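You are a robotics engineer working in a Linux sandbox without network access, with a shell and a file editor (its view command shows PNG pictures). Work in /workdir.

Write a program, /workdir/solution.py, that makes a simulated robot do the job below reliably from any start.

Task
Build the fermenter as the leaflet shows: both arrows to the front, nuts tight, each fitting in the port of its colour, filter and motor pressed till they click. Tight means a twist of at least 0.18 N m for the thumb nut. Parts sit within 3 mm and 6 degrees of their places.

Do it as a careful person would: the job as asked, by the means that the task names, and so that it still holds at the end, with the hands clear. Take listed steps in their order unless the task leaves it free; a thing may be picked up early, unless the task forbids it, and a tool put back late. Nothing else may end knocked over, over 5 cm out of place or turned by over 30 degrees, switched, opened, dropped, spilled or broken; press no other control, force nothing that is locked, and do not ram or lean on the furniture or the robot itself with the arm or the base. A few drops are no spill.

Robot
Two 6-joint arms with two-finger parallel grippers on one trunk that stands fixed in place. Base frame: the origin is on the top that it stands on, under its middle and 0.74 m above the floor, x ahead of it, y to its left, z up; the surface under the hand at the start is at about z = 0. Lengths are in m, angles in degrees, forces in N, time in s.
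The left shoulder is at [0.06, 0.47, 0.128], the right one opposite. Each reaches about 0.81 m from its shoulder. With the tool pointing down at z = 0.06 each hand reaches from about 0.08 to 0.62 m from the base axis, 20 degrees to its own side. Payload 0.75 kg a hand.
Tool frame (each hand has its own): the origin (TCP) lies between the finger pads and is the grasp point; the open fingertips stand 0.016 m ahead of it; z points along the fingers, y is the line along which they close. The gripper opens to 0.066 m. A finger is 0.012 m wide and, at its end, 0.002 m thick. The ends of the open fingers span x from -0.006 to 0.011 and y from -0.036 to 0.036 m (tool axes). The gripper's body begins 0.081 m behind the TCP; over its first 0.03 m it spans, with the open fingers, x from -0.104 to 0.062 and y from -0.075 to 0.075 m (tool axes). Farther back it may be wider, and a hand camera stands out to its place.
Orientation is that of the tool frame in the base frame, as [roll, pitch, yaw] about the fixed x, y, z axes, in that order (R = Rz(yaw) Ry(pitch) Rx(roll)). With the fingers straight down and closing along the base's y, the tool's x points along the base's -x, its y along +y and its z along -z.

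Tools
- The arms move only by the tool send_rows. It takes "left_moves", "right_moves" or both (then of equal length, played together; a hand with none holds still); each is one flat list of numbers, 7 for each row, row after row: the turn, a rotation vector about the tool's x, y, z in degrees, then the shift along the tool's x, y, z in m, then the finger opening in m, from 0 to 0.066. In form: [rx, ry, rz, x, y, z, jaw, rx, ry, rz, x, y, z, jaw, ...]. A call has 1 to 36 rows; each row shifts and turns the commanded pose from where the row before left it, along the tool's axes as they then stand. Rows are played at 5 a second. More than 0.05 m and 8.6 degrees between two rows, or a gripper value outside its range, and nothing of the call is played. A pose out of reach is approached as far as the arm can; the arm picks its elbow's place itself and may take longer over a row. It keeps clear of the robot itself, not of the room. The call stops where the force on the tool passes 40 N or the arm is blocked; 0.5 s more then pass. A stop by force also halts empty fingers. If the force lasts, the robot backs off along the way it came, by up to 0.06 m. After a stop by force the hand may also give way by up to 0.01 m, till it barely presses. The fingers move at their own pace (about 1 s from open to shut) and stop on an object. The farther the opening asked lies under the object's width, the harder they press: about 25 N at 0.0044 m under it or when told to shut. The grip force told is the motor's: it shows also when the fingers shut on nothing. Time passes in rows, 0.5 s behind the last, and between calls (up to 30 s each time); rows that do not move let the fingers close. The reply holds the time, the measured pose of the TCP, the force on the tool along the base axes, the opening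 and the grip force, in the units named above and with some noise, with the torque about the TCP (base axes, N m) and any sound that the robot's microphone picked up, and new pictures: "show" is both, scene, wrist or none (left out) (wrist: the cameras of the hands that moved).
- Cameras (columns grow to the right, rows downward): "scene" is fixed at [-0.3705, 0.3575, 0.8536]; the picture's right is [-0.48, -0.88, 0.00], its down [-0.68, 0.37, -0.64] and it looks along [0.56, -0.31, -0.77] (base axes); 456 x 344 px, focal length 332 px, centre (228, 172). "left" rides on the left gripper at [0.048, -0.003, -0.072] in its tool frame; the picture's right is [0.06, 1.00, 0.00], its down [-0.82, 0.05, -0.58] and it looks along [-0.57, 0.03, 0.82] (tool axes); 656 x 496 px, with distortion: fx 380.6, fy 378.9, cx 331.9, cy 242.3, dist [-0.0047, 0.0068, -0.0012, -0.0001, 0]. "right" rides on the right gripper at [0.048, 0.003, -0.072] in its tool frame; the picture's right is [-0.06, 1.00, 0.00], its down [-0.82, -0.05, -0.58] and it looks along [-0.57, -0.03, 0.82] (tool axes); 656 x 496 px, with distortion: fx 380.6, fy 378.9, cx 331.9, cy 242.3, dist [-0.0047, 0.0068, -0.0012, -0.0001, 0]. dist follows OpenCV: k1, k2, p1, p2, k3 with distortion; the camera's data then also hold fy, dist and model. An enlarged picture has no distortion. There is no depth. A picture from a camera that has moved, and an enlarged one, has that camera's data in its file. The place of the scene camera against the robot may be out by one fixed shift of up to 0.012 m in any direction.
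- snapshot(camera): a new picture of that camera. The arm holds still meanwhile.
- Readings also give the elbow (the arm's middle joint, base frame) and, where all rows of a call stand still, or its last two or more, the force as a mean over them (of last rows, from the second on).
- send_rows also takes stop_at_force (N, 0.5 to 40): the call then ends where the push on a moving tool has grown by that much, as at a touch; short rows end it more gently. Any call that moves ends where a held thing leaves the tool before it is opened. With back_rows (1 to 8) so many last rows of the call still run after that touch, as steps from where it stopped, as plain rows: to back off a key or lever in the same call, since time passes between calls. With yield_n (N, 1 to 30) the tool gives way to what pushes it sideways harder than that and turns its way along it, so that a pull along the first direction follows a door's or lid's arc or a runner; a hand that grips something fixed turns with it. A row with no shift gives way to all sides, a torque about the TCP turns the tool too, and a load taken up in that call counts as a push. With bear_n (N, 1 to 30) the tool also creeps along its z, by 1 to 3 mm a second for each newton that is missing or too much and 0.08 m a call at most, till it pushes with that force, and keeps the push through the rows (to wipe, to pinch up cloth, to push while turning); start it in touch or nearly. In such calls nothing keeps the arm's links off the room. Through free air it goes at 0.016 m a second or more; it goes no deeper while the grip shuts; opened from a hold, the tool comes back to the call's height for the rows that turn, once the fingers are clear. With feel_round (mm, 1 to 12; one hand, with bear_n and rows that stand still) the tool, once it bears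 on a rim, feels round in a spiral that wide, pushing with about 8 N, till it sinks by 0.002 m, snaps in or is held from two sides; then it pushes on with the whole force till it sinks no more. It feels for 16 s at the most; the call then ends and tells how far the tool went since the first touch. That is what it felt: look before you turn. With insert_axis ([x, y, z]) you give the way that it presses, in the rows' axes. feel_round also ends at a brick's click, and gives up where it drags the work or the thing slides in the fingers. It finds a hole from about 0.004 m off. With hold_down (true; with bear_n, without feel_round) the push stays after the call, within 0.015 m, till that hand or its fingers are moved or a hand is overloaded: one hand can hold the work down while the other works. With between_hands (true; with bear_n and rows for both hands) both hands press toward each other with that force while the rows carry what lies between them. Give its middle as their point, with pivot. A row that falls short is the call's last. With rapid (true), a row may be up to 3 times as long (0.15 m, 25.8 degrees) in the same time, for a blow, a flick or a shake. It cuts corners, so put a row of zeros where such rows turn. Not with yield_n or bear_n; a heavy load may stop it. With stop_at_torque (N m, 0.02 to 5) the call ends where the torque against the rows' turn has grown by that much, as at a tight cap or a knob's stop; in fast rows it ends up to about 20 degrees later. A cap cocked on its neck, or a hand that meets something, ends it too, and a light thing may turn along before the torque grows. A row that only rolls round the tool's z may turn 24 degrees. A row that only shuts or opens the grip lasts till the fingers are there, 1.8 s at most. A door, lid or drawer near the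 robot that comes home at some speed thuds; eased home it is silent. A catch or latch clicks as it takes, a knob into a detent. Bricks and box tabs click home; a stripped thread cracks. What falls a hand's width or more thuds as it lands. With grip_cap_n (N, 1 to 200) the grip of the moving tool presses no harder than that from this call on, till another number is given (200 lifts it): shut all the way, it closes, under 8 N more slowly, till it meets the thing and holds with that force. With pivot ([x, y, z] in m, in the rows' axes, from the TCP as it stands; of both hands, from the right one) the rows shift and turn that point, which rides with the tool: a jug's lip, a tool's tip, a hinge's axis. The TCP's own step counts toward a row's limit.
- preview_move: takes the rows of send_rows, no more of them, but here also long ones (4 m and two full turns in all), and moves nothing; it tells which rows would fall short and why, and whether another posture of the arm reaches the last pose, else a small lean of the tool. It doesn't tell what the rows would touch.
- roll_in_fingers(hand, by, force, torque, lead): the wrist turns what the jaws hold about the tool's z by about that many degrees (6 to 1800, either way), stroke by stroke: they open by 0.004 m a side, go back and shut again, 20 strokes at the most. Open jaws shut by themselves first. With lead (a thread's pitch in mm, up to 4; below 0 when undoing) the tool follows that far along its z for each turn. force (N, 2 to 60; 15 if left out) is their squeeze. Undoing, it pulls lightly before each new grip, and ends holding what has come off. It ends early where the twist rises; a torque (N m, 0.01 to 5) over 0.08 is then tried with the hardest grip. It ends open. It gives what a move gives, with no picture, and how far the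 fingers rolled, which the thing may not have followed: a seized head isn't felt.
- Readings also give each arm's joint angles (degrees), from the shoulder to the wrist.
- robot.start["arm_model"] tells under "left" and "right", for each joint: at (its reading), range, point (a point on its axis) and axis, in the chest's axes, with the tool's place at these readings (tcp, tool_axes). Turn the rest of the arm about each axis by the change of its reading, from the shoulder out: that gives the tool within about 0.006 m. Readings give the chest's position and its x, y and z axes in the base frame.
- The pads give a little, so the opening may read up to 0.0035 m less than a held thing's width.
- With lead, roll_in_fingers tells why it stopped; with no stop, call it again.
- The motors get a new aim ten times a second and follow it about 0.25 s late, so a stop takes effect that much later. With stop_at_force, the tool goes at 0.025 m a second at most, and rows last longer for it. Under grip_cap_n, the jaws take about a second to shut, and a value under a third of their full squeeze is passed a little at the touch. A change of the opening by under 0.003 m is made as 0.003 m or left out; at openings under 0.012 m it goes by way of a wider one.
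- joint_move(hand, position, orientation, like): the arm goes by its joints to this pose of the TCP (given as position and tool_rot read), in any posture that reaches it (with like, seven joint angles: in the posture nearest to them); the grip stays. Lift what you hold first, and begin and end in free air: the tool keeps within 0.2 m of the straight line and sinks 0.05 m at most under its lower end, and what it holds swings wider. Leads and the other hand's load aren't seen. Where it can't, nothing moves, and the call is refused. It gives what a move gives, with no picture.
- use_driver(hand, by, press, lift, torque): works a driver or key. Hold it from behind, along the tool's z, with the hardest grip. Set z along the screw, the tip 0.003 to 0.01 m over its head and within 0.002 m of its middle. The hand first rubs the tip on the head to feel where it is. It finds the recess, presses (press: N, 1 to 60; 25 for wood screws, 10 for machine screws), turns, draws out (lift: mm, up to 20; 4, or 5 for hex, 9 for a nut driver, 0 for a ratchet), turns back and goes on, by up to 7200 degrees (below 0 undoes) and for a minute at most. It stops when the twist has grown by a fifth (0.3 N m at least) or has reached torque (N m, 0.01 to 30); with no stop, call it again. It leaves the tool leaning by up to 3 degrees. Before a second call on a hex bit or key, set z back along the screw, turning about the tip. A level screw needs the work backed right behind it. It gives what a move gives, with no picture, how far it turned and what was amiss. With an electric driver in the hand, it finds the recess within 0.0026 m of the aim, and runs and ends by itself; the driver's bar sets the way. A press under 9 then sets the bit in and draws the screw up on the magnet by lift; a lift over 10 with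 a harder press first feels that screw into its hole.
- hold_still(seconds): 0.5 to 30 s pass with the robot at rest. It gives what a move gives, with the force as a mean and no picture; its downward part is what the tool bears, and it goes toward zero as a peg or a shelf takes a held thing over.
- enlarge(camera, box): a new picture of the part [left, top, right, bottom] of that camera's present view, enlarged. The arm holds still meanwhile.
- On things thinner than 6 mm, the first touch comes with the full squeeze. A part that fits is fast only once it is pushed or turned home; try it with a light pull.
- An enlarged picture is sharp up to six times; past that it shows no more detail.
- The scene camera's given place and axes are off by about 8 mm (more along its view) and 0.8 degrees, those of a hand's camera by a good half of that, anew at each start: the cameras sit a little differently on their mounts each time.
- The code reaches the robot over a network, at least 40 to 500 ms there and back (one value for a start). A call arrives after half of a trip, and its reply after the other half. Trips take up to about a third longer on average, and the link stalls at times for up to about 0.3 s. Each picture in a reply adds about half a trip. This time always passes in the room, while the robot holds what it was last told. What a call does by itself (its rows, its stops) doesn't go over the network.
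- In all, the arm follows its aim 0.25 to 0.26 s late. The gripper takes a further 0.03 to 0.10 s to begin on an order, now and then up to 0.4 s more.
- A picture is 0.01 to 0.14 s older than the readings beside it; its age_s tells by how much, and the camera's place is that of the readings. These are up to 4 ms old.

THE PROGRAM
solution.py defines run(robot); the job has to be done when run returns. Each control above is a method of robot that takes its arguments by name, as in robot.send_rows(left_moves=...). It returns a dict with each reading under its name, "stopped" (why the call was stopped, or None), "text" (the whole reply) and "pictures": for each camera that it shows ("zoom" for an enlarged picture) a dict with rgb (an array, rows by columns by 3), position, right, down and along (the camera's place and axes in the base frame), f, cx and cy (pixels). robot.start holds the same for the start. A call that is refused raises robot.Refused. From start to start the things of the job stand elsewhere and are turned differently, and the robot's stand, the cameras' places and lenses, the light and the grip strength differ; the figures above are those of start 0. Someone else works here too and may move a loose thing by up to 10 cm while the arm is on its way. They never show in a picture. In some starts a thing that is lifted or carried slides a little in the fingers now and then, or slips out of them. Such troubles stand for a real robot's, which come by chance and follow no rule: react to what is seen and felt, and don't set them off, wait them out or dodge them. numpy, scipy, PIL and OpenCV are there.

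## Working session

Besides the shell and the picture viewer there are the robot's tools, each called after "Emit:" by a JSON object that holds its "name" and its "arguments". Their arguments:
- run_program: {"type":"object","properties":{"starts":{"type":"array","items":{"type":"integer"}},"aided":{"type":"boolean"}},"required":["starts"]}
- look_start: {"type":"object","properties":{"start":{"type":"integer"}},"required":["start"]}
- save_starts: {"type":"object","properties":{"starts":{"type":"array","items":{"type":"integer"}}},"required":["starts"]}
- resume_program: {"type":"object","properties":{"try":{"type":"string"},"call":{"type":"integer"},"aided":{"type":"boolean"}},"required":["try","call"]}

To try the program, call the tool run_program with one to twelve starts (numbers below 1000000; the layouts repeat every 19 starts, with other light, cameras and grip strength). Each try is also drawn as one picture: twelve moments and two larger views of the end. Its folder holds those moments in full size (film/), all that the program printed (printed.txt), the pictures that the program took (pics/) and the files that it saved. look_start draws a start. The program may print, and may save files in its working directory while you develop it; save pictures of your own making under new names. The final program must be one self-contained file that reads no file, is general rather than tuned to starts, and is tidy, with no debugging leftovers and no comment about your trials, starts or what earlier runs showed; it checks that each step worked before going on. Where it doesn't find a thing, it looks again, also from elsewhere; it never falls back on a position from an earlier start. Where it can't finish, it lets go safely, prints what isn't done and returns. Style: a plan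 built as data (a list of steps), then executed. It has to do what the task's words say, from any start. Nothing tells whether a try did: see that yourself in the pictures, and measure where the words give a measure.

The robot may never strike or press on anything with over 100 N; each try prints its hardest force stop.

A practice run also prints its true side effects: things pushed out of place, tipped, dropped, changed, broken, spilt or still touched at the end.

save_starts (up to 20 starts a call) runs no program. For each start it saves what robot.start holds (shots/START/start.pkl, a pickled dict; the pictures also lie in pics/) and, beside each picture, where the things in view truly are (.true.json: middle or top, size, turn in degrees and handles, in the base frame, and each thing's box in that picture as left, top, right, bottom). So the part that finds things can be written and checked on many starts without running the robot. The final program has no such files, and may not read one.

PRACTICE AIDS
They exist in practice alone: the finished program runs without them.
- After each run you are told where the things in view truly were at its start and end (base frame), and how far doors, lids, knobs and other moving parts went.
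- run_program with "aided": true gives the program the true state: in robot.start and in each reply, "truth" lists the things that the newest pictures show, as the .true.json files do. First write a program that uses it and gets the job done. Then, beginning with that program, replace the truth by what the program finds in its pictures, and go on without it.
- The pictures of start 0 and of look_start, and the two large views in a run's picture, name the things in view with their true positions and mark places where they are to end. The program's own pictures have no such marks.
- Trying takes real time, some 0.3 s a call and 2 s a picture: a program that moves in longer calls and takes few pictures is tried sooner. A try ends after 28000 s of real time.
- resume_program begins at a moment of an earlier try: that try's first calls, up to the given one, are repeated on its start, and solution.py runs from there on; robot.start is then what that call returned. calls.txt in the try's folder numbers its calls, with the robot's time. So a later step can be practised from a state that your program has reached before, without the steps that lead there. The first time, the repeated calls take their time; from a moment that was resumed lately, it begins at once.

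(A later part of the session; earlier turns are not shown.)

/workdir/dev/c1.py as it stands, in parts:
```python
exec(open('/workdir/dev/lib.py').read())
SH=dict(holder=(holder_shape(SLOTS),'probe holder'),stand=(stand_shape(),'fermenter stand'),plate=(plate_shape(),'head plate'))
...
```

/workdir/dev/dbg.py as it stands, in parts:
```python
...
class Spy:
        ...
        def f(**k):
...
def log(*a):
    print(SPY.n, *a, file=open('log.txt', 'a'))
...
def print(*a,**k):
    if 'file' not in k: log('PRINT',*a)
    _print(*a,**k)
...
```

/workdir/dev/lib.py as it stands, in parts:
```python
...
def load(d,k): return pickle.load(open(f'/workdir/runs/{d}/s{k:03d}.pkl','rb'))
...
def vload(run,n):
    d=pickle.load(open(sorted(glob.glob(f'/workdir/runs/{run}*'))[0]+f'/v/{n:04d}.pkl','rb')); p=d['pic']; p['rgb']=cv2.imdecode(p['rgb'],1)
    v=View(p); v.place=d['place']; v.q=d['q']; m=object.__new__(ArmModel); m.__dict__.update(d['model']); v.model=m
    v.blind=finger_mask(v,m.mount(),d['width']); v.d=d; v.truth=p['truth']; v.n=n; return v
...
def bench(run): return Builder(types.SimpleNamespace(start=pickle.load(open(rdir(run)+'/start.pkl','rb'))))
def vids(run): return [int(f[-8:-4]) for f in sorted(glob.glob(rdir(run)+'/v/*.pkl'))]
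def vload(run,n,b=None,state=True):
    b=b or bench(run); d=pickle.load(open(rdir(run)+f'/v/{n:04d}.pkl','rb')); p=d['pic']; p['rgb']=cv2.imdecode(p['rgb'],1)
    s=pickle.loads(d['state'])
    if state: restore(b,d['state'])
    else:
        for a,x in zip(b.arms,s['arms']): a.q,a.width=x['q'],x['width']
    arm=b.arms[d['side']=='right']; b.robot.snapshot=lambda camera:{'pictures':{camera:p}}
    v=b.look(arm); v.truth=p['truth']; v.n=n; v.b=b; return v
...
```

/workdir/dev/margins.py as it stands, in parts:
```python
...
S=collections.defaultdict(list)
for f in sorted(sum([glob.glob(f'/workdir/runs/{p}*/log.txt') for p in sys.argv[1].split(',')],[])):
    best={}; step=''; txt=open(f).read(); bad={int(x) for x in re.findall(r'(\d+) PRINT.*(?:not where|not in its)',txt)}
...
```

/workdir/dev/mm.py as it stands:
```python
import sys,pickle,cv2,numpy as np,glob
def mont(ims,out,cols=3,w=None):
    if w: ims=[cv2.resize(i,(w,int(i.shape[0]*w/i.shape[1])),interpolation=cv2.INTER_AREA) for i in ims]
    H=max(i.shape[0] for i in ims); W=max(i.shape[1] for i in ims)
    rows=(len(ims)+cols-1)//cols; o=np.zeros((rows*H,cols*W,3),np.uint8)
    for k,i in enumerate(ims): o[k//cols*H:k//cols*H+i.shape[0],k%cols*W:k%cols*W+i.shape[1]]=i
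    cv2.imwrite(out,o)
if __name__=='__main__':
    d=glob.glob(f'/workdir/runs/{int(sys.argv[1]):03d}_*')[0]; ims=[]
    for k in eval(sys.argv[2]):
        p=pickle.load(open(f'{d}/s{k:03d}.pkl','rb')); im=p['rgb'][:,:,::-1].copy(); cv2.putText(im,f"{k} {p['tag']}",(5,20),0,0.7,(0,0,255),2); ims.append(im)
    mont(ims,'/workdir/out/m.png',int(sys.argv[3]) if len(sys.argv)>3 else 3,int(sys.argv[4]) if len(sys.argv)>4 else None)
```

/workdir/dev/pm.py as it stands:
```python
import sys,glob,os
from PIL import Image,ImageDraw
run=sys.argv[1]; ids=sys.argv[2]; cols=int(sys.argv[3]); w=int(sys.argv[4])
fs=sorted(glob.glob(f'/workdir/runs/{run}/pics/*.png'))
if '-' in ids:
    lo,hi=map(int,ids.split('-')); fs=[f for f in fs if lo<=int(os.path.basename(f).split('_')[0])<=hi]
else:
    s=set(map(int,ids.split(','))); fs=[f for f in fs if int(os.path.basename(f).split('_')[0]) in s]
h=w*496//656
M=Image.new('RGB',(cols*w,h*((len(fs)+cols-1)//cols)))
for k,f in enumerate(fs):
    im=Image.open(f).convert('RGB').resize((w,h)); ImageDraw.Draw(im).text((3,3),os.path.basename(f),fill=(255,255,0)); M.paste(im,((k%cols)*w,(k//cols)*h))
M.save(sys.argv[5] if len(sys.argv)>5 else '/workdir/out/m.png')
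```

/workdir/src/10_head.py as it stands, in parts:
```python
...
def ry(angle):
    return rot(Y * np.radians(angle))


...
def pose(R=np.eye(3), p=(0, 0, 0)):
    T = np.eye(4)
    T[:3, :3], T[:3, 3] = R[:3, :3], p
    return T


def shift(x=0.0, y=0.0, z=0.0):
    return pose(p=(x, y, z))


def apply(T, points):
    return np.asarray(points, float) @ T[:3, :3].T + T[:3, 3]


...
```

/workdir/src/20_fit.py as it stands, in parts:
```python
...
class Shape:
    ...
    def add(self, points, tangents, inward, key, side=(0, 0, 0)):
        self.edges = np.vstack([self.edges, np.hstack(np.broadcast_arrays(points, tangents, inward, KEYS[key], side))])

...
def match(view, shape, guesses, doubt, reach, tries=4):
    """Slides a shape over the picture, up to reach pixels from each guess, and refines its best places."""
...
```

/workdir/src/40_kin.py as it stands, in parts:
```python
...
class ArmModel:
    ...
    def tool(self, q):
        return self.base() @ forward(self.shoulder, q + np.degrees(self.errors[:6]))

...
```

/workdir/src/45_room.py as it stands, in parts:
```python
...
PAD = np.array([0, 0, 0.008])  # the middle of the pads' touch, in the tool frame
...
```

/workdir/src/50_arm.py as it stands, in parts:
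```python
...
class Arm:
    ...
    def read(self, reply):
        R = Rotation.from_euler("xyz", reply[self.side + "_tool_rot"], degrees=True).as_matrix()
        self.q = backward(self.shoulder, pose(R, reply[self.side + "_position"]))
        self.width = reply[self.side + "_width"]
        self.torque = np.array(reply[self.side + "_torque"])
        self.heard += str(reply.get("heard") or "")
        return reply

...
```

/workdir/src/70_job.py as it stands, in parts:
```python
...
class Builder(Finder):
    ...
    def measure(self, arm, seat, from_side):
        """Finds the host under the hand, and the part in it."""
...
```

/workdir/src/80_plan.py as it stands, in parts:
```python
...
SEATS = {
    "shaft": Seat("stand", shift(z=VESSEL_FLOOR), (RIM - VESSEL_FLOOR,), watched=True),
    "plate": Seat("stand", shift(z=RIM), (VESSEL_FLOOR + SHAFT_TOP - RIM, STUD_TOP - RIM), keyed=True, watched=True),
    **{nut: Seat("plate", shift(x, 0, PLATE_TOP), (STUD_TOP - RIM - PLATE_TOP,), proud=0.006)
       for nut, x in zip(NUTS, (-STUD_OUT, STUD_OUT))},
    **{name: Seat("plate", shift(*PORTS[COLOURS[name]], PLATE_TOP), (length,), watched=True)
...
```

View /workdir/out/m.png

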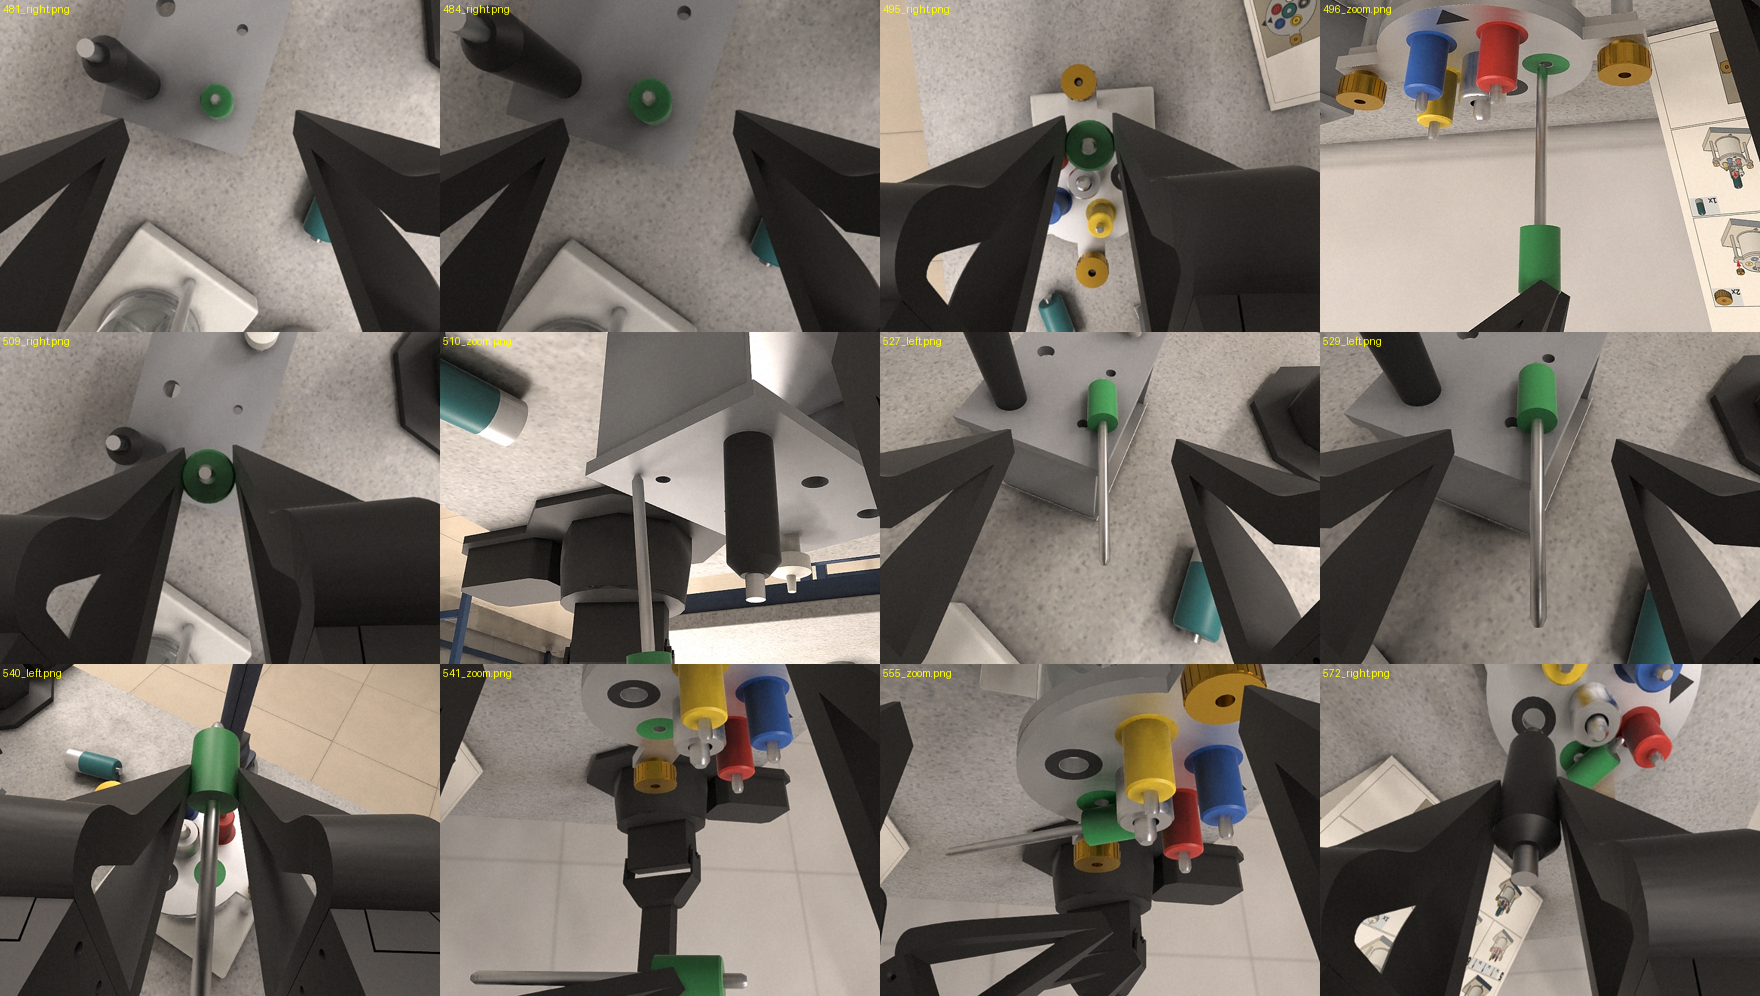

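```bash
cd /workdir && cat dev/dbg.py | sed -n 20,200p; cat dev/brief.py
```

```text
            extra = [l for l in r['text'].split('\n') if not l.startswith(('left', 'right', 'chest', 'time_s','taken','stops so far')) and l.strip()]
            print(s.n, name, kk, {a[len(side)+1:]: r[a] for a in r if a.startswith(side) and 'elbow' not in a and 'joint' not in a}, r['stopped'], extra, file=s.f, flush=True)
            if extra and name=='send_rows': log('  !!',side,str(extra)[:200])
            for cam, p in (r.get('pictures') or {}).items():
                s.pic = dict(p, truth=r.get('truth'), cam=k.get('camera'), n=s.n)
            return r
        return f
def log(*a):
    print(SPY.n, *a, file=open('log.txt', 'a'))
def fmt(T): return f"p{(T[:3,3]*1000).round(1)} ax{np.degrees(T[:2,2]).round(1)} yaw{heading(T[:3,0]):.1f}"
def dtw(A,B): return (twist(inv(A)@B)*[57.3,57.3,57.3,1e3,1e3,1e3]).round(1)
def patch(cls,name):
    def deco(f):
        old=getattr(cls,name); setattr(cls,name,lambda self,*a,**k: f(lambda *a2,**k2: old(self,*a2,**k2),self,*a,**k))
    return deco
@patch(Bench,'look')
def _(old, self, arm, *a, **k):
    v = old(arm, *a, **k); v.n = SPY.n; v.im = v.rgb[:, :, ::-1].copy(); v.truth=SPY.pic['truth']
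    os.makedirs('v', exist_ok=True)
    e = cv2.morphologyEx(v.blind.astype(np.uint8), cv2.MORPH_GRADIENT, np.ones((2, 2))) > 0; v.im[e] = (255, 128, 0)
    cv2.putText(v.im, f"{v.n} {arm.side}", (5, 490), 0, 0.7, (0, 255, 255), 2)
    cv2.imwrite(f'v/{v.n:04d}.jpg', v.im)
    p = dict(SPY.pic); p['rgb'] = cv2.imencode('.png', p['rgb'])[1]
    pickle.dump(dict(pic=p, side=arm.side, q=v.q, state=state_of(self)), open(f'v/{v.n:04d}.pkl', 'wb'))
    return v
def paint(v, shape, fit):
    if not hasattr(v, 'im'): return
    p, px, n, k = v.samples(shape, fit.T)
    if len(p) == 0: return
    off, st = nearest_edges(v, px, n, k, 1)
    for q, o, s in zip(px, off, st): cv2.circle(v.im, tuple(np.rint(q * 16).astype(int)), 14, (0, 255, 0) if abs(o) < .9 and s > .2 else (0, 0, 255), -1, cv2.LINE_AA, 4)
    cv2.imwrite(f'v/{v.n:04d}.jpg', v.im, [cv2.IMWRITE_JPEG_QUALITY, 90])
NAMES = {'stand': 'fermenter stand', 'holder': 'probe holder', 'leaflet': 'leaflet', 'shaft': 'stirrer shaft', 'plate': 'head plate', 'motor': 'stirrer motor',
         'first nut': 'thumb nut', 'second nut': 'thumb nut', 'yellow': 'temperature probe', 'blue': 'oxygen probe', 'red': 'acidity probe', 'green': 'air pipe', 'condenser': 'condenser', 'filter': 'air filter'}
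def terr(thing,T,truth=None):
    c=apply(T,(thing.tip+thing.top)/2*Z) if thing.name not in('holder','stand') else None
    ts=[t for t in (truth or SPY.last_truth or []) if t['name']==NAMES[thing.name]]
    if not ts: return ''
    if c is None: c=np.r_[T[:2,3],ts[0]['centre'][2]+T[2,3]]
    t=min(ts,key=lambda t:norm(c-t['centre']))
    return f"ERR{((c-t['centre'])*1000).round(1)} true{t['centre']} y{t['yaw']:.0f} t{t['tilt']}"
@patch(Bench,'fit')
def _(old, self, view, thing, T, *a, **k):
    f = old(view, thing, T, *a, **k)
    if not getattr(self,'quiet',0):
        paint(view, thing.shape, f)
        log('  fit', view.arm.side[0], thing.name, f'{f.hits}/{f.count}', fmt(view.place @ f.T), 'd', ((view.place @ f.T - T[0])[:3, 3] * 1000).round(1), terr(thing,view.place@f.T,view.truth))
    return f
@patch(Finder,'spot')
def _(old,self,view,thing):
    self.quiet=1; f=old(view,thing); self.quiet=0
    if f.good(0.55,40): paint(view,thing.shape,f)
    self.spots=getattr(self,'spots','')+f' {view.n}:{f.hits}/{f.count}'*(f.hits>0); return f
@patch(Finder,'locate')
def _(old,self,views,thing,*a,**k):
    self.spots=''; r=old(views,thing,*a,**k)
    log('  locate',thing.name,self.spots,*((fmt(thing.T),'mark',thing.mark,terr(thing,thing.T,[t for v in views for t in v.truth or []])) if r else ('NO',))); return r
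@patch(Builder,'fit_in_hand')
def _(old,self,view,arm):
    G=arm.held; f=old(view,arm); paint(view,arm.part.shape,f); N=inv(arm.tool())@view.place@f.T
    log('  hand',view.arm.side[0],arm.part.name,f'{f.hits}/{f.count}',dtw(shift(*PAD),N@inv(G)@shift(*PAD)),'ax',np.degrees((view.place@f.T)[:2,2]).round(1),terr(arm.part,view.place@f.T),'before',terr(arm.part,arm.tool()@G)[:22])
    return f
@patch(Builder,'best_way')
def _(old,self,part,*a):
    t=time.time(); w=old(part,*a)
    log(' way',part.name,fmt(self.seat_pose(w[2])),(w[2].host[:1] or 'T'),w[0].side,'tilt',round(np.degrees(np.arctan2(w[1][2,0],-w[1][2,2]))),f'{time.time()-t:.1f}s'); return w
GOAL=None
@patch(Builder,'lower')
def _(old,self,arm,goal,*a,**k):
    global GOAL
    GOAL=goal
    try: r=old(arm,goal,*a,**k)
    finally: GOAL=None
    log(' lowered',r); return r
@patch(Arm,'send')
def _(old,self,rows,**k):
    r=old(rows,**k)
    pickle.dump((SPY.n,self.side,self.aim,self.q,self.part and self.part.name,len(rows),GOAL is not None,SPY.force[self.side]),open('joints.pkl','ab'))
    if GOAL is not None and self.part:
        D=inv(GOAL)@self.tool()@self.held; tip=self.part.tip*Z
        log('   ',traceback.extract_stack()[-4].name[:3],f'tip{((apply(D,tip)-tip)*1000).round(1)} ax{np.degrees(D[:2,2]).round(1)} yaw{heading(D[:3,0]):.1f} F{SPY.force[self.side]} w{self.width}')
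    return r
@patch(Arm,'grip')
def _(old,self,jaw,**k):
    r=old(jaw,**k)
    if jaw==0 and k.get('grip_cap_n')!=15: log('  closed',self.width,r[self.side+'_grasp_force'])
    return r
@patch(Arm,'roll')
def _(old,self,a,**k):
    r=old(a,**k)
    if a>0: log('  roll',round(a,1),f'q5 {self.q[5]:.1f} tq {-self.torque@forward(self.shoulder,self.q)[:3,2]:.2f}',np.round(SPY.force[self.side]).astype(int),self.width,f'lag {(self.aim-self.q)[5]:.1f}',nutinfo(self))
    return r
def nutinfo(arm):
    ts=[t for t in SPY.last_truth or [] if t['name']=='thumb nut']; ps=[t for t in SPY.last_truth or [] if t['name']=='head plate']
    if not ts or not ps: return ''
    p=apply(arm.tool(),PAD); t=min(ts,key=lambda t:norm(p-t['centre']))
    return f"nut {t['yaw']} {((p-t['centre'])*1000).round(0)} plate {ps[0]['centre']} {ps[0]['yaw']}"
@patch(Arm,'press')
def _(old,self,F,*a,**k):
    r=old(F,*a,**k)
    if GOAL is None and F: log('  press',F,fmt(self.tool()@shift(*FINGERTIP)),SPY.force[self.side])
    return r
@patch(Arm,'settle')
def _(old,self,T,point,*a,**k):
    n=SPY.n; relax=self.relax; self.relax=lambda:(log('  !! blocked',(self.miss(T,point)*1000).round(1)),relax())
    try: old(T,point,*a,**k)
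    finally: del self.relax
def state_of(b):
    c=b.calibration; ms=c.models; simple=(int,float,bool,str,np.ndarray,type(None),tuple)
    return pickle.dumps(dict(things={n:{k:v for k,v in t.__dict__.items() if isinstance(v,simple) and k not in('hold','radius','tip','top')} for n,t in b.things.items()},
        stock=[t.name for t in b.stock], built=[t.name for t in b.built], arms=[dict({k:v for k,v in a.__dict__.items() if isinstance(v,simple)},part=a.part and a.part.name,model=a.model.__dict__) for a in b.arms],
        marks=c.marks,cov=c.covariance,sightings=[(ms.index(s[0]),*s[1:]) for s in c.sightings],fingers=[(ms.index(s[0]),*s[1:]) for s in c.finger_fits]))
def restore(b,blob):
    d=pickle.loads(blob); c=b.calibration
    for n,t in d['things'].items(): b.things[n].__dict__.update(t)
    b.built=[b.things[n] for n in d.get('built',['stand'])]; b.stock=[b.things[n] for n in d['stock']]; b.things['holder'].shape=holder_shape(d['stock'])
    for a,s in zip(b.arms,d['arms']):
        a.model.__dict__.update(s.pop('model')); a.__dict__.update(s); a.part=a.part and b.things[a.part]
    c.marks,c.covariance=d['marks'],d['cov']; c.sightings=[(c.models[s[0]],*s[1:]) for s in d['sightings']]; c.finger_fits=[(c.models[s[0]],*s[1:]) for s in d['fingers']]
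_perform=perform; _run=run; _print=print; RESUME=None; STOP=None
def print(*a,**k):
    if 'file' not in k: log('PRINT',*a)
    _print(*a,**k)
def perform(b,skill,name):
    global RESUME
    if RESUME:
        if (skill,name)!=RESUME[1]: return True
        n,blob=pickle.load(open(f'/workdir/runs/{RESUME[0]}/state/{skill}_{name}.pkl','rb')); restore(b,blob); SPY.n=n; RESUME=None
    if (skill,name)==STOP: raise StopIteration
    os.makedirs('state',exist_ok=True); pickle.dump((SPY.n,state_of(b)),open(f'state/{skill}_{name}.pkl','wb'))
    log('STEP',skill,name,f't={SPY.t:.0f} real={time.time()-T0:.0f}')
    return _perform(b,skill,name)
def run(robot):
    global SPY,T0
    SPY=Spy(robot); T0=time.time()
    if RESUME: SPY.start=pickle.load(open(f'/workdir/runs/{RESUME[0]}/start.pkl','rb'))
    pickle.dump(dict(SPY.start),open('start.pkl','wb'))
    try: _run(SPY)
    except StopIteration: pass
    except Exception: log(traceback.format_exc()[-1500:]); print('EXC')
    log('END',f't={SPY.t:.0f} real={time.time()-T0:.0f}')
import sys,re,glob
def brief(path):
    out=[];cur=''
    for l in open(path):
        w=l.split()
        if len(w)<2 or not w[0].isdigit(): cur+='\n'+l.rstrip(); continue
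        l=re.sub(r"'stops so far[^']*',? ?",'',l); w=l.split()
        if l.strip().endswith('[]'): continue
        k=w[1]; e=re.search(r'ERR\[(.*?)\]',l); e='('+','.join(f'{float(x):.0f}'.replace('-0','0') for x in e[1].split())+')' if e else ''
        h=re.search(r'(\d+)/(\d+)',l)
        if k in('STEP','END'): out.append(cur); cur=w[0]+' '+' '.join(x for x in w[2:] if '=' not in x)+':'
        elif k=='fit': cur+=f' {w[2]}.{w[3][:3]} {h[0]}{e}'
        elif k=='hand':
            d=[float(x) for x in re.search(r'\[(.*?)\]',l)[1].split()]
            cur+=f' {w[2]}.HAND {h[0]}{e}'+(str([round(x) for x in d]).replace(' ','') if max(map(abs,d))>1.9 else '')
        elif k=='way': cur+=' '+'/'.join([w[-5],w[-4][0],w[-2]])
        elif k=='locate' and 'survey' not in cur: cur+=' loc'+(e or ('+' if 'NO' not in l else '-'))
        elif k=='locate' and 'NO' not in l: cur+=f' {w[2][:3]}{e}'
        elif k=='fol': cur+='.'
        elif k in('pre','press'): cur+='p'
        elif k=='roll': cur+='R' if float(w[2])>10 else ' '+w[6][1:]
        elif k=='lowered': cur+='IN' if w[2]=='True' else f'JAM@{w[0]}'
        elif k=='!!': cur+=' !'+('tq' if 'torque grew' in l else w[0]+' '.join(w[3:])[:70])
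        elif k=='PRINT': cur+=f' <<{w[0]} '+l.split('PRINT')[1].split(':')[-1].strip()[:70]+'>>'
    return out[1:]+[cur]
for p in sys.argv[1].split(','):
    for d in sorted(glob.glob(f'/workdir/runs/{p}'+('' if 'start' in p else '*'))):
        print('==',d.split('/')[-1],open(d+'/log.txt').read().strip().split('\n')[-1][-40:])
        for l in brief(d+'/log.txt'):
            if len(sys.argv)<3 or re.search(sys.argv[2],l): print(l[:int(sys.argv[3]) if len(sys.argv)>3 else 420])
```

```bash
cd /workdir && for r in 026 027 028 029 030 031 032 033 034 035 036 039; do python dev/brief.py $r "HAND" 3000 2>/dev/null; done | python -c "
import sys,re
run=''
n=0
for l in sys.stdin:
    if l.startswith('=='): run=l.split()[1]; continue
    n+=1
    ms=re.findall(r'(\w)\.HAND (\d+/\d+)\([^)]*\)\[([^\]]*)\]',l)
    ms=[m for m in ms if max(abs(float(x)) for x in m[2].split(','))>=4]
    if ms: print(run,l.split(':')[0],ms)
print(n)
"; python dev/pm.py 041_start119 397,399,430,431,459,460,495,496 4 400
```

```text
027_start31 188 place second nut [('l', '40/58', '0,7,0,0,0,0')]
027_start32 240 place second nut [('l', '46/57', '0,-11,0,0,0,0')]
027_start33 232 place second nut [('l', '41/54', '0,-11,0,-1,0,-1')]
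027_start36 562 place motor [('l', '72/99', '0,0,0,0,0,4')]
027_start38 254 place second nut [('l', '42/54', '0,-9,0,0,0,0')]
027_start38 553 place filter [('r', '10/36', '0,1,0,4,0,1')]
027_start40 202 place second nut [('l', '38/52', '0,-12,0,-1,0,-1')]
027_start43 58 place plate [('l', '200/223', '0,0,7,-1,1,0')]
033_start43 59 place plate [('r', '14/73', '0,2,2,2,0,4'), ('l', '201/232', '0,-6,11,-2,0,0')]
034_start59 190 place second nut [('l', '58/68', '0,4,0,-2,0,1')]
034_start59 430 place filter [('r', '24/41', '0,-19,0,-1,0,1')]
034_start59 465 place motor [('l', '81/104', '0,1,0,0,0,6')]
034_start60 61 place plate [('r', '65/67', '-1,0,-5,-1,0,0')]
034_start66 55 place plate [('r', '48/57', '-1,0,-5,-2,0,0')]
034_start67 94 place first nut [('l', '53/58', '0,5,0,0,0,0')]
035_start62 59 place plate [('l', '227/248', '0,-4,2,0,0,0')]
035_start62 526 place motor [('l', '78/121', '-1,6,0,-3,0,-2')]
035_start69 62 place plate [('r', '26/59', '-3,1,-17,3,0,7')]
035_start69 511 place filter [('l', '22/28', '0,0,0,0,0,4')]
035_start71 228 place second nut [('l', '61/69', '0,-4,0,0,0,-1')]
035_start71 552 place motor [('l', '66/97', '0,-4,0,1,0,0')]
035_start72 99 place first nut [('l', '53/55', '0,16,0,-1,0,-1')]
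035_start87 35 place shaft [('l', '30/49', '0,4,0,1,0,1'), ('l', '17/68', '0,-12,0,0,0,0')]
035_start87 515 place filter [('r', '11/39', '0,15,1,6,0,1')]
039_start80 493 place motor [('l', '90/119', '0,0,0,0,0,4')]
039_start81 60 place plate [('l', '209/238', '0,-4,1,0,0,0')]
039_start83 37 place shaft [('l', '101/115', '0,0,0,0,0,8')]
039_start85 35 place shaft [('r', '102/115', '0,0,0,3,1,5')]
039_start85 630 place motor [('r', '67/87', '0,-4,0,0,1,0')]
039_start86 62 place plate [('l', '196/222', '0,0,7,-2,1,0')]
504
```

View /workdir/out/m.png

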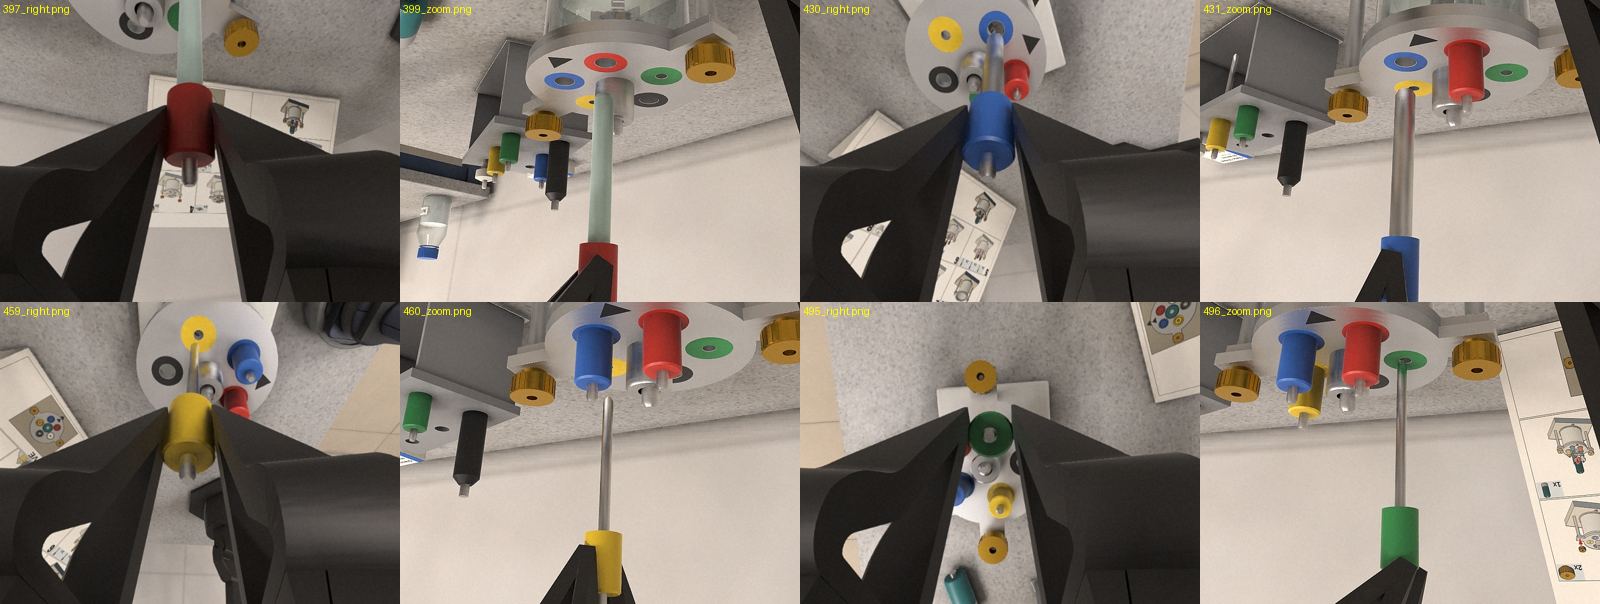

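```bash
cd /workdir && cp -r src src_old6 && cat dev/lib.py dev/ed.py dev/drop.py; ls dev; grep -n "hand\|way\|STEP" runs/039_start76/log.txt | sed -n 1,24p | cut -c1-170
```

```text
import sys,pickle,glob,os,time
sys.path.insert(0,'/workdir/dev')
for f in sorted(glob.glob('/workdir/src/*.py')): exec(compile(open(f).read(),f,'exec'))
from mm import mont
np.set_printoptions(linewidth=200,suppress=True)
def load(d,k): return pickle.load(open(f'/workdir/runs/{d}/s{k:03d}.pkl','rb'))
def darkfingers(v):
    dark=(v.lab[...,0]<30).astype(np.uint8); n,l=cv2.connectedComponents(dark)
    m=np.isin(l,[x for x in (l[270,10],l[280,645],l[470,60],l[470,610]) if x>0]).astype(np.uint8)
    v.blind=cv2.dilate(m,np.ones((9,9)))>0
def draw(v,shape,T,im=None,sc=1):
    im=cv2.resize(v.rgb[:,:,::-1],None,fx=sc,fy=sc,interpolation=cv2.INTER_CUBIC) if im is None else im
    p,px,n,k=v.samples(shape,T)
    if len(p)==0: return im
    off,st=nearest_edges(v,px,n,k,1)
    for q,o,s in zip(px,off,st): cv2.circle(im,tuple(np.rint(((q+.5)*sc-.5)*16).astype(int)),16,(0,255,0) if abs(o)<.9 and s>.2 else (0,0,255),-1,cv2.LINE_AA,4)
    return im
def crop(v,shape,T,size=480,text=None):
    p,px,n,k=v.samples(shape,T)
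    if len(p)<2: px=np.array([[0,0],v.size])
    lo=px.min(0)-20; hi=px.max(0)+20; c=(lo+hi)/2; h=(hi-lo).max()/2; sc=size/2/h
    im=draw(v,shape,T,sc=sc); im=cv2.getRectSubPix(im,(size,size),tuple((c*sc).tolist()))
    if text: cv2.putText(im,text,(4,16),0,0.55,(255,0,255),2)
    return im
def truth(p,name):
    for t in p['truth']:
        if t['name']==name: return t
import types
def vload(run,n):
    d=pickle.load(open(sorted(glob.glob(f'/workdir/runs/{run}*'))[0]+f'/v/{n:04d}.pkl','rb')); p=d['pic']; p['rgb']=cv2.imdecode(p['rgb'],1)
    v=View(p); v.place=d['place']; v.q=d['q']; m=object.__new__(ArmModel); m.__dict__.update(d['model']); v.model=m
    v.blind=finger_mask(v,m.mount(),d['width']); v.d=d; v.truth=p['truth']; v.n=n; return v
_d=open('/workdir/dev/dbg.py').read()
for _a,_b in (('def fmt','def patch'),('NAMES =','@patch(Bench,\'fit\')'),('def state_of','_perform=')): exec(_d[_d.index(_a):_d.index(_b)])
SPY=types.SimpleNamespace(last_truth=None)
def rdir(run): return sorted(glob.glob(f'/workdir/runs/{run}' + ('' if 'start' in run else '*')))[0]
def bench(run): return Builder(types.SimpleNamespace(start=pickle.load(open(rdir(run)+'/start.pkl','rb'))))
def vids(run): return [int(f[-8:-4]) for f in sorted(glob.glob(rdir(run)+'/v/*.pkl'))]
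def vload(run,n,b=None,state=True):
    b=b or bench(run); d=pickle.load(open(rdir(run)+f'/v/{n:04d}.pkl','rb')); p=d['pic']; p['rgb']=cv2.imdecode(p['rgb'],1)
    s=pickle.loads(d['state'])
    if state: restore(b,d['state'])
    else:
        for a,x in zip(b.arms,s['arms']): a.q,a.width=x['q'],x['width']
    arm=b.arms[d['side']=='right']; b.robot.snapshot=lambda camera:{'pictures':{camera:p}}
    v=b.look(arm); v.truth=p['truth']; v.n=n; v.b=b; return v
import json
def truth_bench(k):
    b=Builder(types.SimpleNamespace(start=pickle.load(open(f'/workdir/shots/{k}/start.pkl','rb'))))
    ts={}
    for f in glob.glob(f'/workdir/shots/{k}/pics/*.true.json'):
        for t in json.load(open(f))['things']:
            if t not in ts.setdefault(t['name'],[]) and not any(o['centre']==t['centre'] for o in ts[t['name']]): ts[t['name']].append(t)
    for n,th in b.things.items():
        if th in b.stock or NAMES[n] not in ts: continue
        t=ts[NAMES[n]][-(n=='second nut')]
        th.T=pose(rz(t['yaw']),(*t['centre'][:2],0))
        if n=='motor': th.T=pose(rz(t['yaw'])@ry(90),t['centre'])@shift(z=-0.0415)
    if b.things['stand'].T is None: b.things['stand'].T=pose(rz(-90),(0.168,-0.05,0))
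    for p in b.stock: p.T=b.things['holder'].T@shift(*SLOTS[p.name],HOLDER_TOP)
    b.ts=ts
    for t in b.things.values(): t.lost=t.T is None
    return b
def show(c):
    for t,row in zip(TILTS,c):
        if np.isfinite(row).any(): print(f'{t:4d}',''.join('.' if not np.isfinite(x) else str(min(9,int(x))) for x in row))
def scatter(series,w=520,h=380,title=''):
    im=np.full((h,w,3),255,np.uint8); P=np.vstack([np.c_[x,y] for x,y in series]); lo,hi=np.percentile(P,0.1,0),np.percentile(P,99.9,0); pad=(hi-lo)*0.05+1e-9; lo-=pad; hi+=pad
    to=lambda p:np.c_[45+(p[:,0]-lo[0])/(hi-lo)[0]*(w-55),h-22-(p[:,1]-lo[1])/(hi-lo)[1]*(h-35)].astype(int)
    for k in (0,1):
        st=10**np.floor(np.log10((hi-lo)[k]/4)); st*=[m for m in(1,2,5,10) if (hi-lo)[k]/st/m<9][0]
        for v in np.arange(np.ceil(lo[k]/st)*st,hi[k],st):
            a,b=lo.copy(),hi.copy(); a[k]=b[k]=v; a,b=to(np.array([a,b])); cv2.line(im,a,b,(215,215,215))
            cv2.putText(im,f'{round(v,6):g}',(a[0]-12,h-6) if k==0 else (2,a[1]+4),0,0.4,(0,0,0))
    for i,(x,y) in enumerate(series):
        c=cv2.cvtColor(np.uint8([[[i*47%180,255,200]]]),cv2.COLOR_HSV2BGR)[0,0].tolist()
        for p in to(np.c_[x,y]): cv2.circle(im,p,2,c,-1)
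    cv2.putText(im,title,(60,12),0,0.45,(0,0,0)); return im
def joints(run):
    f=open(rdir(run)+'/joints.pkl','rb'); J=[]
    while True:
        try: J.append(pickle.load(f))
        except EOFError: return J
import re
def calls(run):
    """per send: n, side, aim, q, part, rows, lowering, tau, dq, daim"""
    C={int(l.split()[0]):l for l in open(rdir(run)+'/calls.log')}; out=[]; last={}
    for n,side,aim,q,part,rows,low,_ in joints(run):
        d=eval(re.search(r"\{'position.*?\}",C[n])[0]); F=np.array(d['contact_force']); p=forward(np.zeros(3),q)[:3,3]
        tau=-joint_twists(np.zeros(3),q).T@np.r_[np.array(d['torque'])+np.cross(p,F),F]
        l=last.get(side,(q,aim,tau)); last[side]=(q,aim,tau)
        out.append(types.SimpleNamespace(n=n,side=side,aim=aim,q=q,part=part,rows=rows,low=low,tau=tau,dq=q-l[0],daim=aim-l[1],dtau=tau-l[2],F=F,w=d['width'],lag=aim-q))
    return out
import glob
def _f(f): return glob.glob(f'/workdir/src/{f}*')[0] if '/' not in f else '/workdir/'+f
def sub(f,a,b,n=1):
    f=_f(f); s=open(f).read()
    if a not in s: print('!!!! NOT FOUND',f,a[:70]); return
    open(f,'w').write(s.replace(a,b) if n==0 else s.replace(a,b,n))
def between(f,a,b,new):
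    f=_f(f); s=open(f).read()
    try: i=s.index(a); j=s.index(b,i) if b else len(s)
    except ValueError: print('!!!! NOT FOUND',f,a[:70]); open('/tmp/lost.txt','a').write(new); return
    open(f,'w').write(s[:i]+new+s[j:])

DROPPED=set(); DROPS=['red','yellow','condenser','filter']; SKIP=['shaft','first nut','second nut','blue','motor']
@patch(Arm,'move')
def _(old,self,way,*a,**k):
    if self.part and self.part.name in DROPS and self.part.name not in DROPPED and way[2]>0.03:
        DROPPED.add(self.part.name); rng=np.random.default_rng(int(abs(self.q.sum())*1e4))
        h=rng.uniform(0.025,0.06) if self.part.name!='yellow' else way[2]
        old(h*Z,0.008); log('PRINT DROP',self.part.name,round(h,3))
        if self.part.name=='yellow': old(rng.uniform(0.01,0.12)*Y,0.012)
        SPY.send_rows(**{self.side+'_moves':[0,0,0,0,0,0,self.width+0.02]*3+[0,0,0,0,0,-0.01,self.width+0.02]*2}); self.aim=backward(self.shoulder,forward(self.shoulder,self.aim)@shift(z=-0.02))
        self.grip(0); log('PRINT NOT DROPPED'); return old(way-h*Z,*a,**k)
    return old(way,*a,**k)
GONE=set()
@patch(Finder,'find')
def _(old,self,thing):
    if thing in GONE: raise Trouble('gone')
    try: old(thing)
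    except Trouble: GONE.add(thing); raise
_perform2=perform
def perform(b,skill,name):
    if skill=='tighten' or name in SKIP: return True
    ok=_perform2(b,skill,name)
    if not ok and name not in('shaft','plate',None):
        log('PRINT FAILED',skill,name); b.things[name].lost=False; SKIP.append(name)
        try: b.free_hands()
        except Trouble: return False
        return True
    return ok
a1.py
aid.py
base0.py
brief.py
c1.py
c2.py
c3.py
d1.py
d2.py
d3.py
dbg.py
drop.py
e1.py
e2.py
e3.py
ed.py
exp.py
f1.py
f2.py
fp.py
fr.py
g1.py
g2.py
g3.py
geo.py
lib.py
margins.py
mm.py
mont.py
n1.py
n2.py
p1.py
p2.py
p3.py
pm.py
prof.py
r1.py
r2.py
survey.py
t1.py
t2.py
t3.py
t4.py
t5.py
t6.py
t7.py
t8.py
tab.py
v.py
1:0 STEP survey None t=0 real=0
22:37 STEP place shaft t=119 real=481
23:37  way shaft p[163.6 -50.8  36.4] ax[ 0. -0.] yaw-90.1 s right tilt 0 5.2s
29:51   hand l shaft 90/117 [ 0.   0.   0.   0.6 -0.1 -1.4] ax [-0.4 -0.3] ERR[-3.7 -1.8 -0.2] true[0.166, -0.05, 0.237] y-49 t1 before ERR[-3.7 -1.2 -1.6] tr
41:64 STEP place plate t=174 real=536
42:64  way plate p[163.6 -50.8 138.4] ax[ 0. -0.] yaw-90.1 s left tilt -10 1.1s
49:79   hand l plate 183/228 [ 0.1 -0.2  0.1 -0.2  0.9  0.1] ax [-0.3  0. ] ERR[-4.4 -0.4  0.7] true[0.169, -0.05, 0.219] y-90 t0 before ERR[-5.2 -0.2  0.7] tr
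62:93 STEP place first nut t=226 real=596
63:93  way first nut p[163.7  27.2 146.4] ax[ 0. -0.] yaw-90.1 p left tilt 0 1.5s
68:109   hand l first nut 54/55 [-0.1 -0.2  0.  -0.3  0.2  0.5] ax [-0.3  0.2] ERR[-3.6 -0.7 -0.4] true[0.167, 0.028, 0.19] y31 t0 before ERR[-3.8 -0.4  0.2] tr
84:126 STEP tighten first nut t=276 real=642
93:181   !! left ['stopped in row 9 (left hand): the torque grew by the amount asked; the commanded pose is now the measured one']
115:217 STEP place second nut t=424 real=820
116:217  way second nut p[ 162.5 -128.6  146.3] ax[0. 0.] yaw-90.3 p left tilt 30 1.2s
121:230   hand l second nut 58/74 [-0.1 -0.4 -0.1 -0.4 -0.   1. ] ax [ 0.5 -0.9] ERR[-5.1 -0.5  1. ] true[0.169, -0.126, 0.184] y29 t1 before ERR[-5.2 -0.4  2.1] tr
131:241 STEP tighten second nut t=468 real=864
139:289   !! right ['stopped in row 11 (right hand): the torque grew by the amount asked; the commanded pose is now the measured one']
208:380 STEP place red t=666 real=1160
209:380  way red p[135.8 -31.1 146.6] ax[ 0. -0.] yaw-90.1 p right tilt 0 1.1s
217:393   hand l red 71/85 [ 0.1  0.   0.  -0.7 -0.1 -0.4] ax [-0.  -0.2] ERR[-4.  -1.2  0.5] true[0.141, -0.03, 0.231] y30 t0 before ERR[-3.7 -1.7  0.1] tr
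232:409 STEP place blue t=721 real=1212
233:409  way blue p[135.5 -70.8 146.5] ax[-0. -0.] yaw-90.2 p right tilt 0 1.0s
241:424   hand l blue 80/86 [-0.   0.1  0.  -0.  -0.1 -0.1] ax [ 0.3 -0.1] ERR[-4.1 -1.3 -0.2] true[0.141, -0.068, 0.229] y-90 t0 before ERR[-4.1 -1.2 -0.3] tr
254:438 STEP place yellow t=777 real=1266
```

```bash
cd /workdir && cat > dev/h1.py <<'E'
"""in-hand fit under emulated slides: h1.py RUN slide swing"""
exec(open('/workdir/dev/lib.py').read())
import collections
rng=np.random.default_rng(1); S=collections.defaultdict(list)
slide,swing_=float(sys.argv[2]),float(sys.argv[3])
for d in sorted(sum([glob.glob(f'/workdir/runs/{p}*') for p in sys.argv[1].split(',')],[])):
    run=d.split('/')[-1]; b=bench(run); ids=vids(run); name=None; seen=set()
    for l in open(d+'/log.txt'):
        if ' way ' in l: final=l.split()[-5]!='T'
        m=re.match(r'(\d+)\s+hand (.) (.*?) (\d+)/(\d+)',l)
        if not m or not final or m[3] in seen: continue
        name=m[3]; seen.add(name); n=int(m[1]); seat=SEATS[name]
        own=n-1 if seat.watched else n
        def go(s,a):
            v=vload(run,own,b); arm=v.arm
            if seat.watched:
                p=pickle.load(open(d+f'/v/{n:04d}.pkl','rb'))['pic']; p['rgb']=cv2.imdecode(p['rgb'],1)
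                b.robot.enlarge=lambda camera,box:{'pictures':{'zoom':p}}
            arm.held=shift(*PAD)@pose(ry(a))@shift(*-PAD)@arm.held@shift(z=s)
            fits=[]; old=b.fit_in_hand; b.fit_in_hand=lambda *x,**k:(fits.append(old(*x,**k)),fits[-1])[1]
            t=time.time(); ok=True
            try: b.measure(arm,seat,not seat.keyed)
            except Trouble: ok=False
            del b.fit_in_hand
            return arm.tool()@arm.held,fits,time.time()-t,ok
        T0,f0,t0,ok0=go(0,0); s=slide*rng.uniform(0.35,1); a=swing_*rng.uniform(-1,1)
        if 'nut' in name: s*=0.4
        T1,f1,t1,ok=go(s,a); tip=b.things[name].tip*Z
        e=(apply(T1,tip)-apply(T0,tip))*1000
        S[name.split()[-1]].append((norm(e[:2])<1.2 and abs(e[2])<2.5 and ok,f"{run[-2:]}:s{s*1000:.0f}a{a:.0f}e{norm(e[:2]):.0f},{e[2]:.0f}"+'!'*(not ok)+str([f'{f.hits}/{f.count}' for f in f1]).replace("'",''),t0,t1,' '.join(f'{f.hits}/{f.count}' for f in f0)+'!'*(not ok0)))
for k,v in S.items():
    print(k,sum(x[0] for x in v),'/',len(v),f't {np.mean([x[2] for x in v]):.1f} {np.mean([x[3] for x in v]):.1f}',*[x[1] for x in v if not x[0]][:6])
    if len(sys.argv)>4: print('   base',' | '.join(x[4] for x in v))
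E
time python dev/h1.py 039 0.022 0 v
```

```text
shaft 5 / 12 t 0.5 0.8 76:s15a0e1,14[29/117, 42/90] 77:s15a0e0,14[32/115, 23/61] 78:s20a0e1,19[41/127, 24/50] 80:s13a-0e1,12[47/117, 28/57] 81:s11a-0e1,11[37/127, 38/95] 82:s22a0e1,22[30/123, 20/54]
   base 90/117 | 95/117 | 103/117 | 89/116 | 101/117 | 94/117 | 93/115 | 94/116 | 101/116 | 102/115 | 100/116 | 105/117
plate 5 / 12 t 0.5 1.3 77:s21a0e0,22[25/172] 78:s15a0e1,15[36/193] 79:s19a0e0,19[25/192] 80:s18a-0e1,17[27/196] 82:s19a0e1,19[26/167] 84:s22a-0e1,22[29/183]
   base 183/228 | 160/199 | 175/226 | 146/192 | 157/206 | 209/238 | 173/209 | 213/251 | 201/237 | 159/210 | 196/222 | 181/231
nut 20 / 24 t 0.3 0.3 77:s6a-0e3,3[39/53] 78:s7a0e2,10[19/74] 82:s6a0e2,2[48/54] 85:s8a0e2,1[48/56]
   base 54/55 | 58/74 | 55/57 | 64/77 | 55/59 | 50/71 | 54/57 | 65/74 | 55/57 | 68/74 | 50/56 | 56/59 | 52/55 | 72/76 | 53/59 | 62/73 | 51/55 | 56/60 | 52/57 | 59/72 | 55/58 | 52/56 | 53/56 | 65/76
red 5 / 12 t 0.6 0.7 76:s16a-0e0,15[32/54] 77:s15a-0e0,12[46/61] 79:s16a-0e0,16[31/58] 81:s17a-0e0,17[34/52] 83:s17a0e0,17[41/52] 85:s16a-0e8,15[26/54, 29/52]
   base 71/85 | 78/84 | 67/84 | 66/87 | 78/84 | 57/80 | 70/84 | 79/85 | 57/85 | 64/86 | 52/78 | 75/84
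blue 0 / 12 t 0.6 0.6 76:s18a0e0,18[45/55] 77:s17a0e0,16[40/57] 78:s10a-0e0,9[53/64] 79:s17a0e0,17[43/55] 80:s13a0e0,14[47/60] 81:s16a0e0,15[46/57]
   base 80/86 | 80/85 | 83/86 | 79/84 | 78/86 | 79/84 | 80/83 | 78/86 | 81/85 | 82/86 | 81/85 | 74/84
yellow 1 / 12 t 0.5 0.7 76:s12a0e0,11[45/63] 77:s16a0e0,17[33/50] 78:s20a0e0,21[31/46] 79:s20a0e0,21[30/46] 80:s17a-0e0,18[33/48] 81:s18a-0e0,18[43/66]
   base 75/81 | 74/82 | 74/82 | 74/82 | 75/81 | 79/88 | 74/80 | 75/82 | 79/85 | 75/82 | 62/71 | 76/81
green 1 / 12 t 0.5 0.6 76:s12a-0e0,11[52/68] 77:s8a0e0,7[56/75] 78:s20a-0e0,20[41/54] 79:s17a-0e0,18[46/56] 80:s20a0e0,21[44/54] 81:s14a-0e1,12[42/64]
   base 80/89 | 83/91 | 83/89 | 86/89 | 86/91 | 73/91 | 78/90 | 84/90 | 79/91 | 83/89 | 58/90 | 79/88
condenser 3 / 12 t 0.5 0.8 77:s14a-0e1,13[19/45, 12/28] 78:s12a-0e0,7[33/58] 79:s19a-0e0,18[25/53, 9/26] 80:s19a-0e0,19[19/45, 8/26] 82:s15a-0e0,15[20/46, 8/29] 83:s19a-0e0,18[18/44, 8/24]
   base 58/62 | 49/53 | 59/63 | 61/64 | 51/53 | 56/65 | 50/56 | 49/52 | 54/56 | 50/50 | 50/57 | 52/56
filter 1 / 12 t 0.5 0.6 76:s11a-0e0,10[0/0, 9/32] 77:s17a0e1,18[0/0, 7/31] 78:s17a0e0,17[0/0, 10/44] 79:s20a-0e0,20[0/0, 9/49] 80:s15a-0e0,16[0/0, 10/32] 81:s12a-0e1,12[6/21, 14/46]
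   base 13/13 | 17/21 | 15/19 | 10/10 | 12/12 | 23/24 | 13/13 | 13/15 | 30/37 | 19/23 | 23/28 | 15/19
motor 1 / 12 t 0.6 0.8 76:s18a-0e0,24[57/84] 77:s16a-0e0,24[55/70] 78:s20a-0e0,24[54/82] 79:s20a-0e0,24[53/74] 80:s22a-0e0,24[55/91] 81:s12a0e1,13[34/97, 47/109]
   base 89/115 | 86/111 | 80/112 | 87/110 | 90/119 | 67/112 | 80/108 | 84/108 | 73/108 | 86/113 | 78/108 | 88/112
real	2m43.278s
user	2m43.817s
sys	0m3.607s
```

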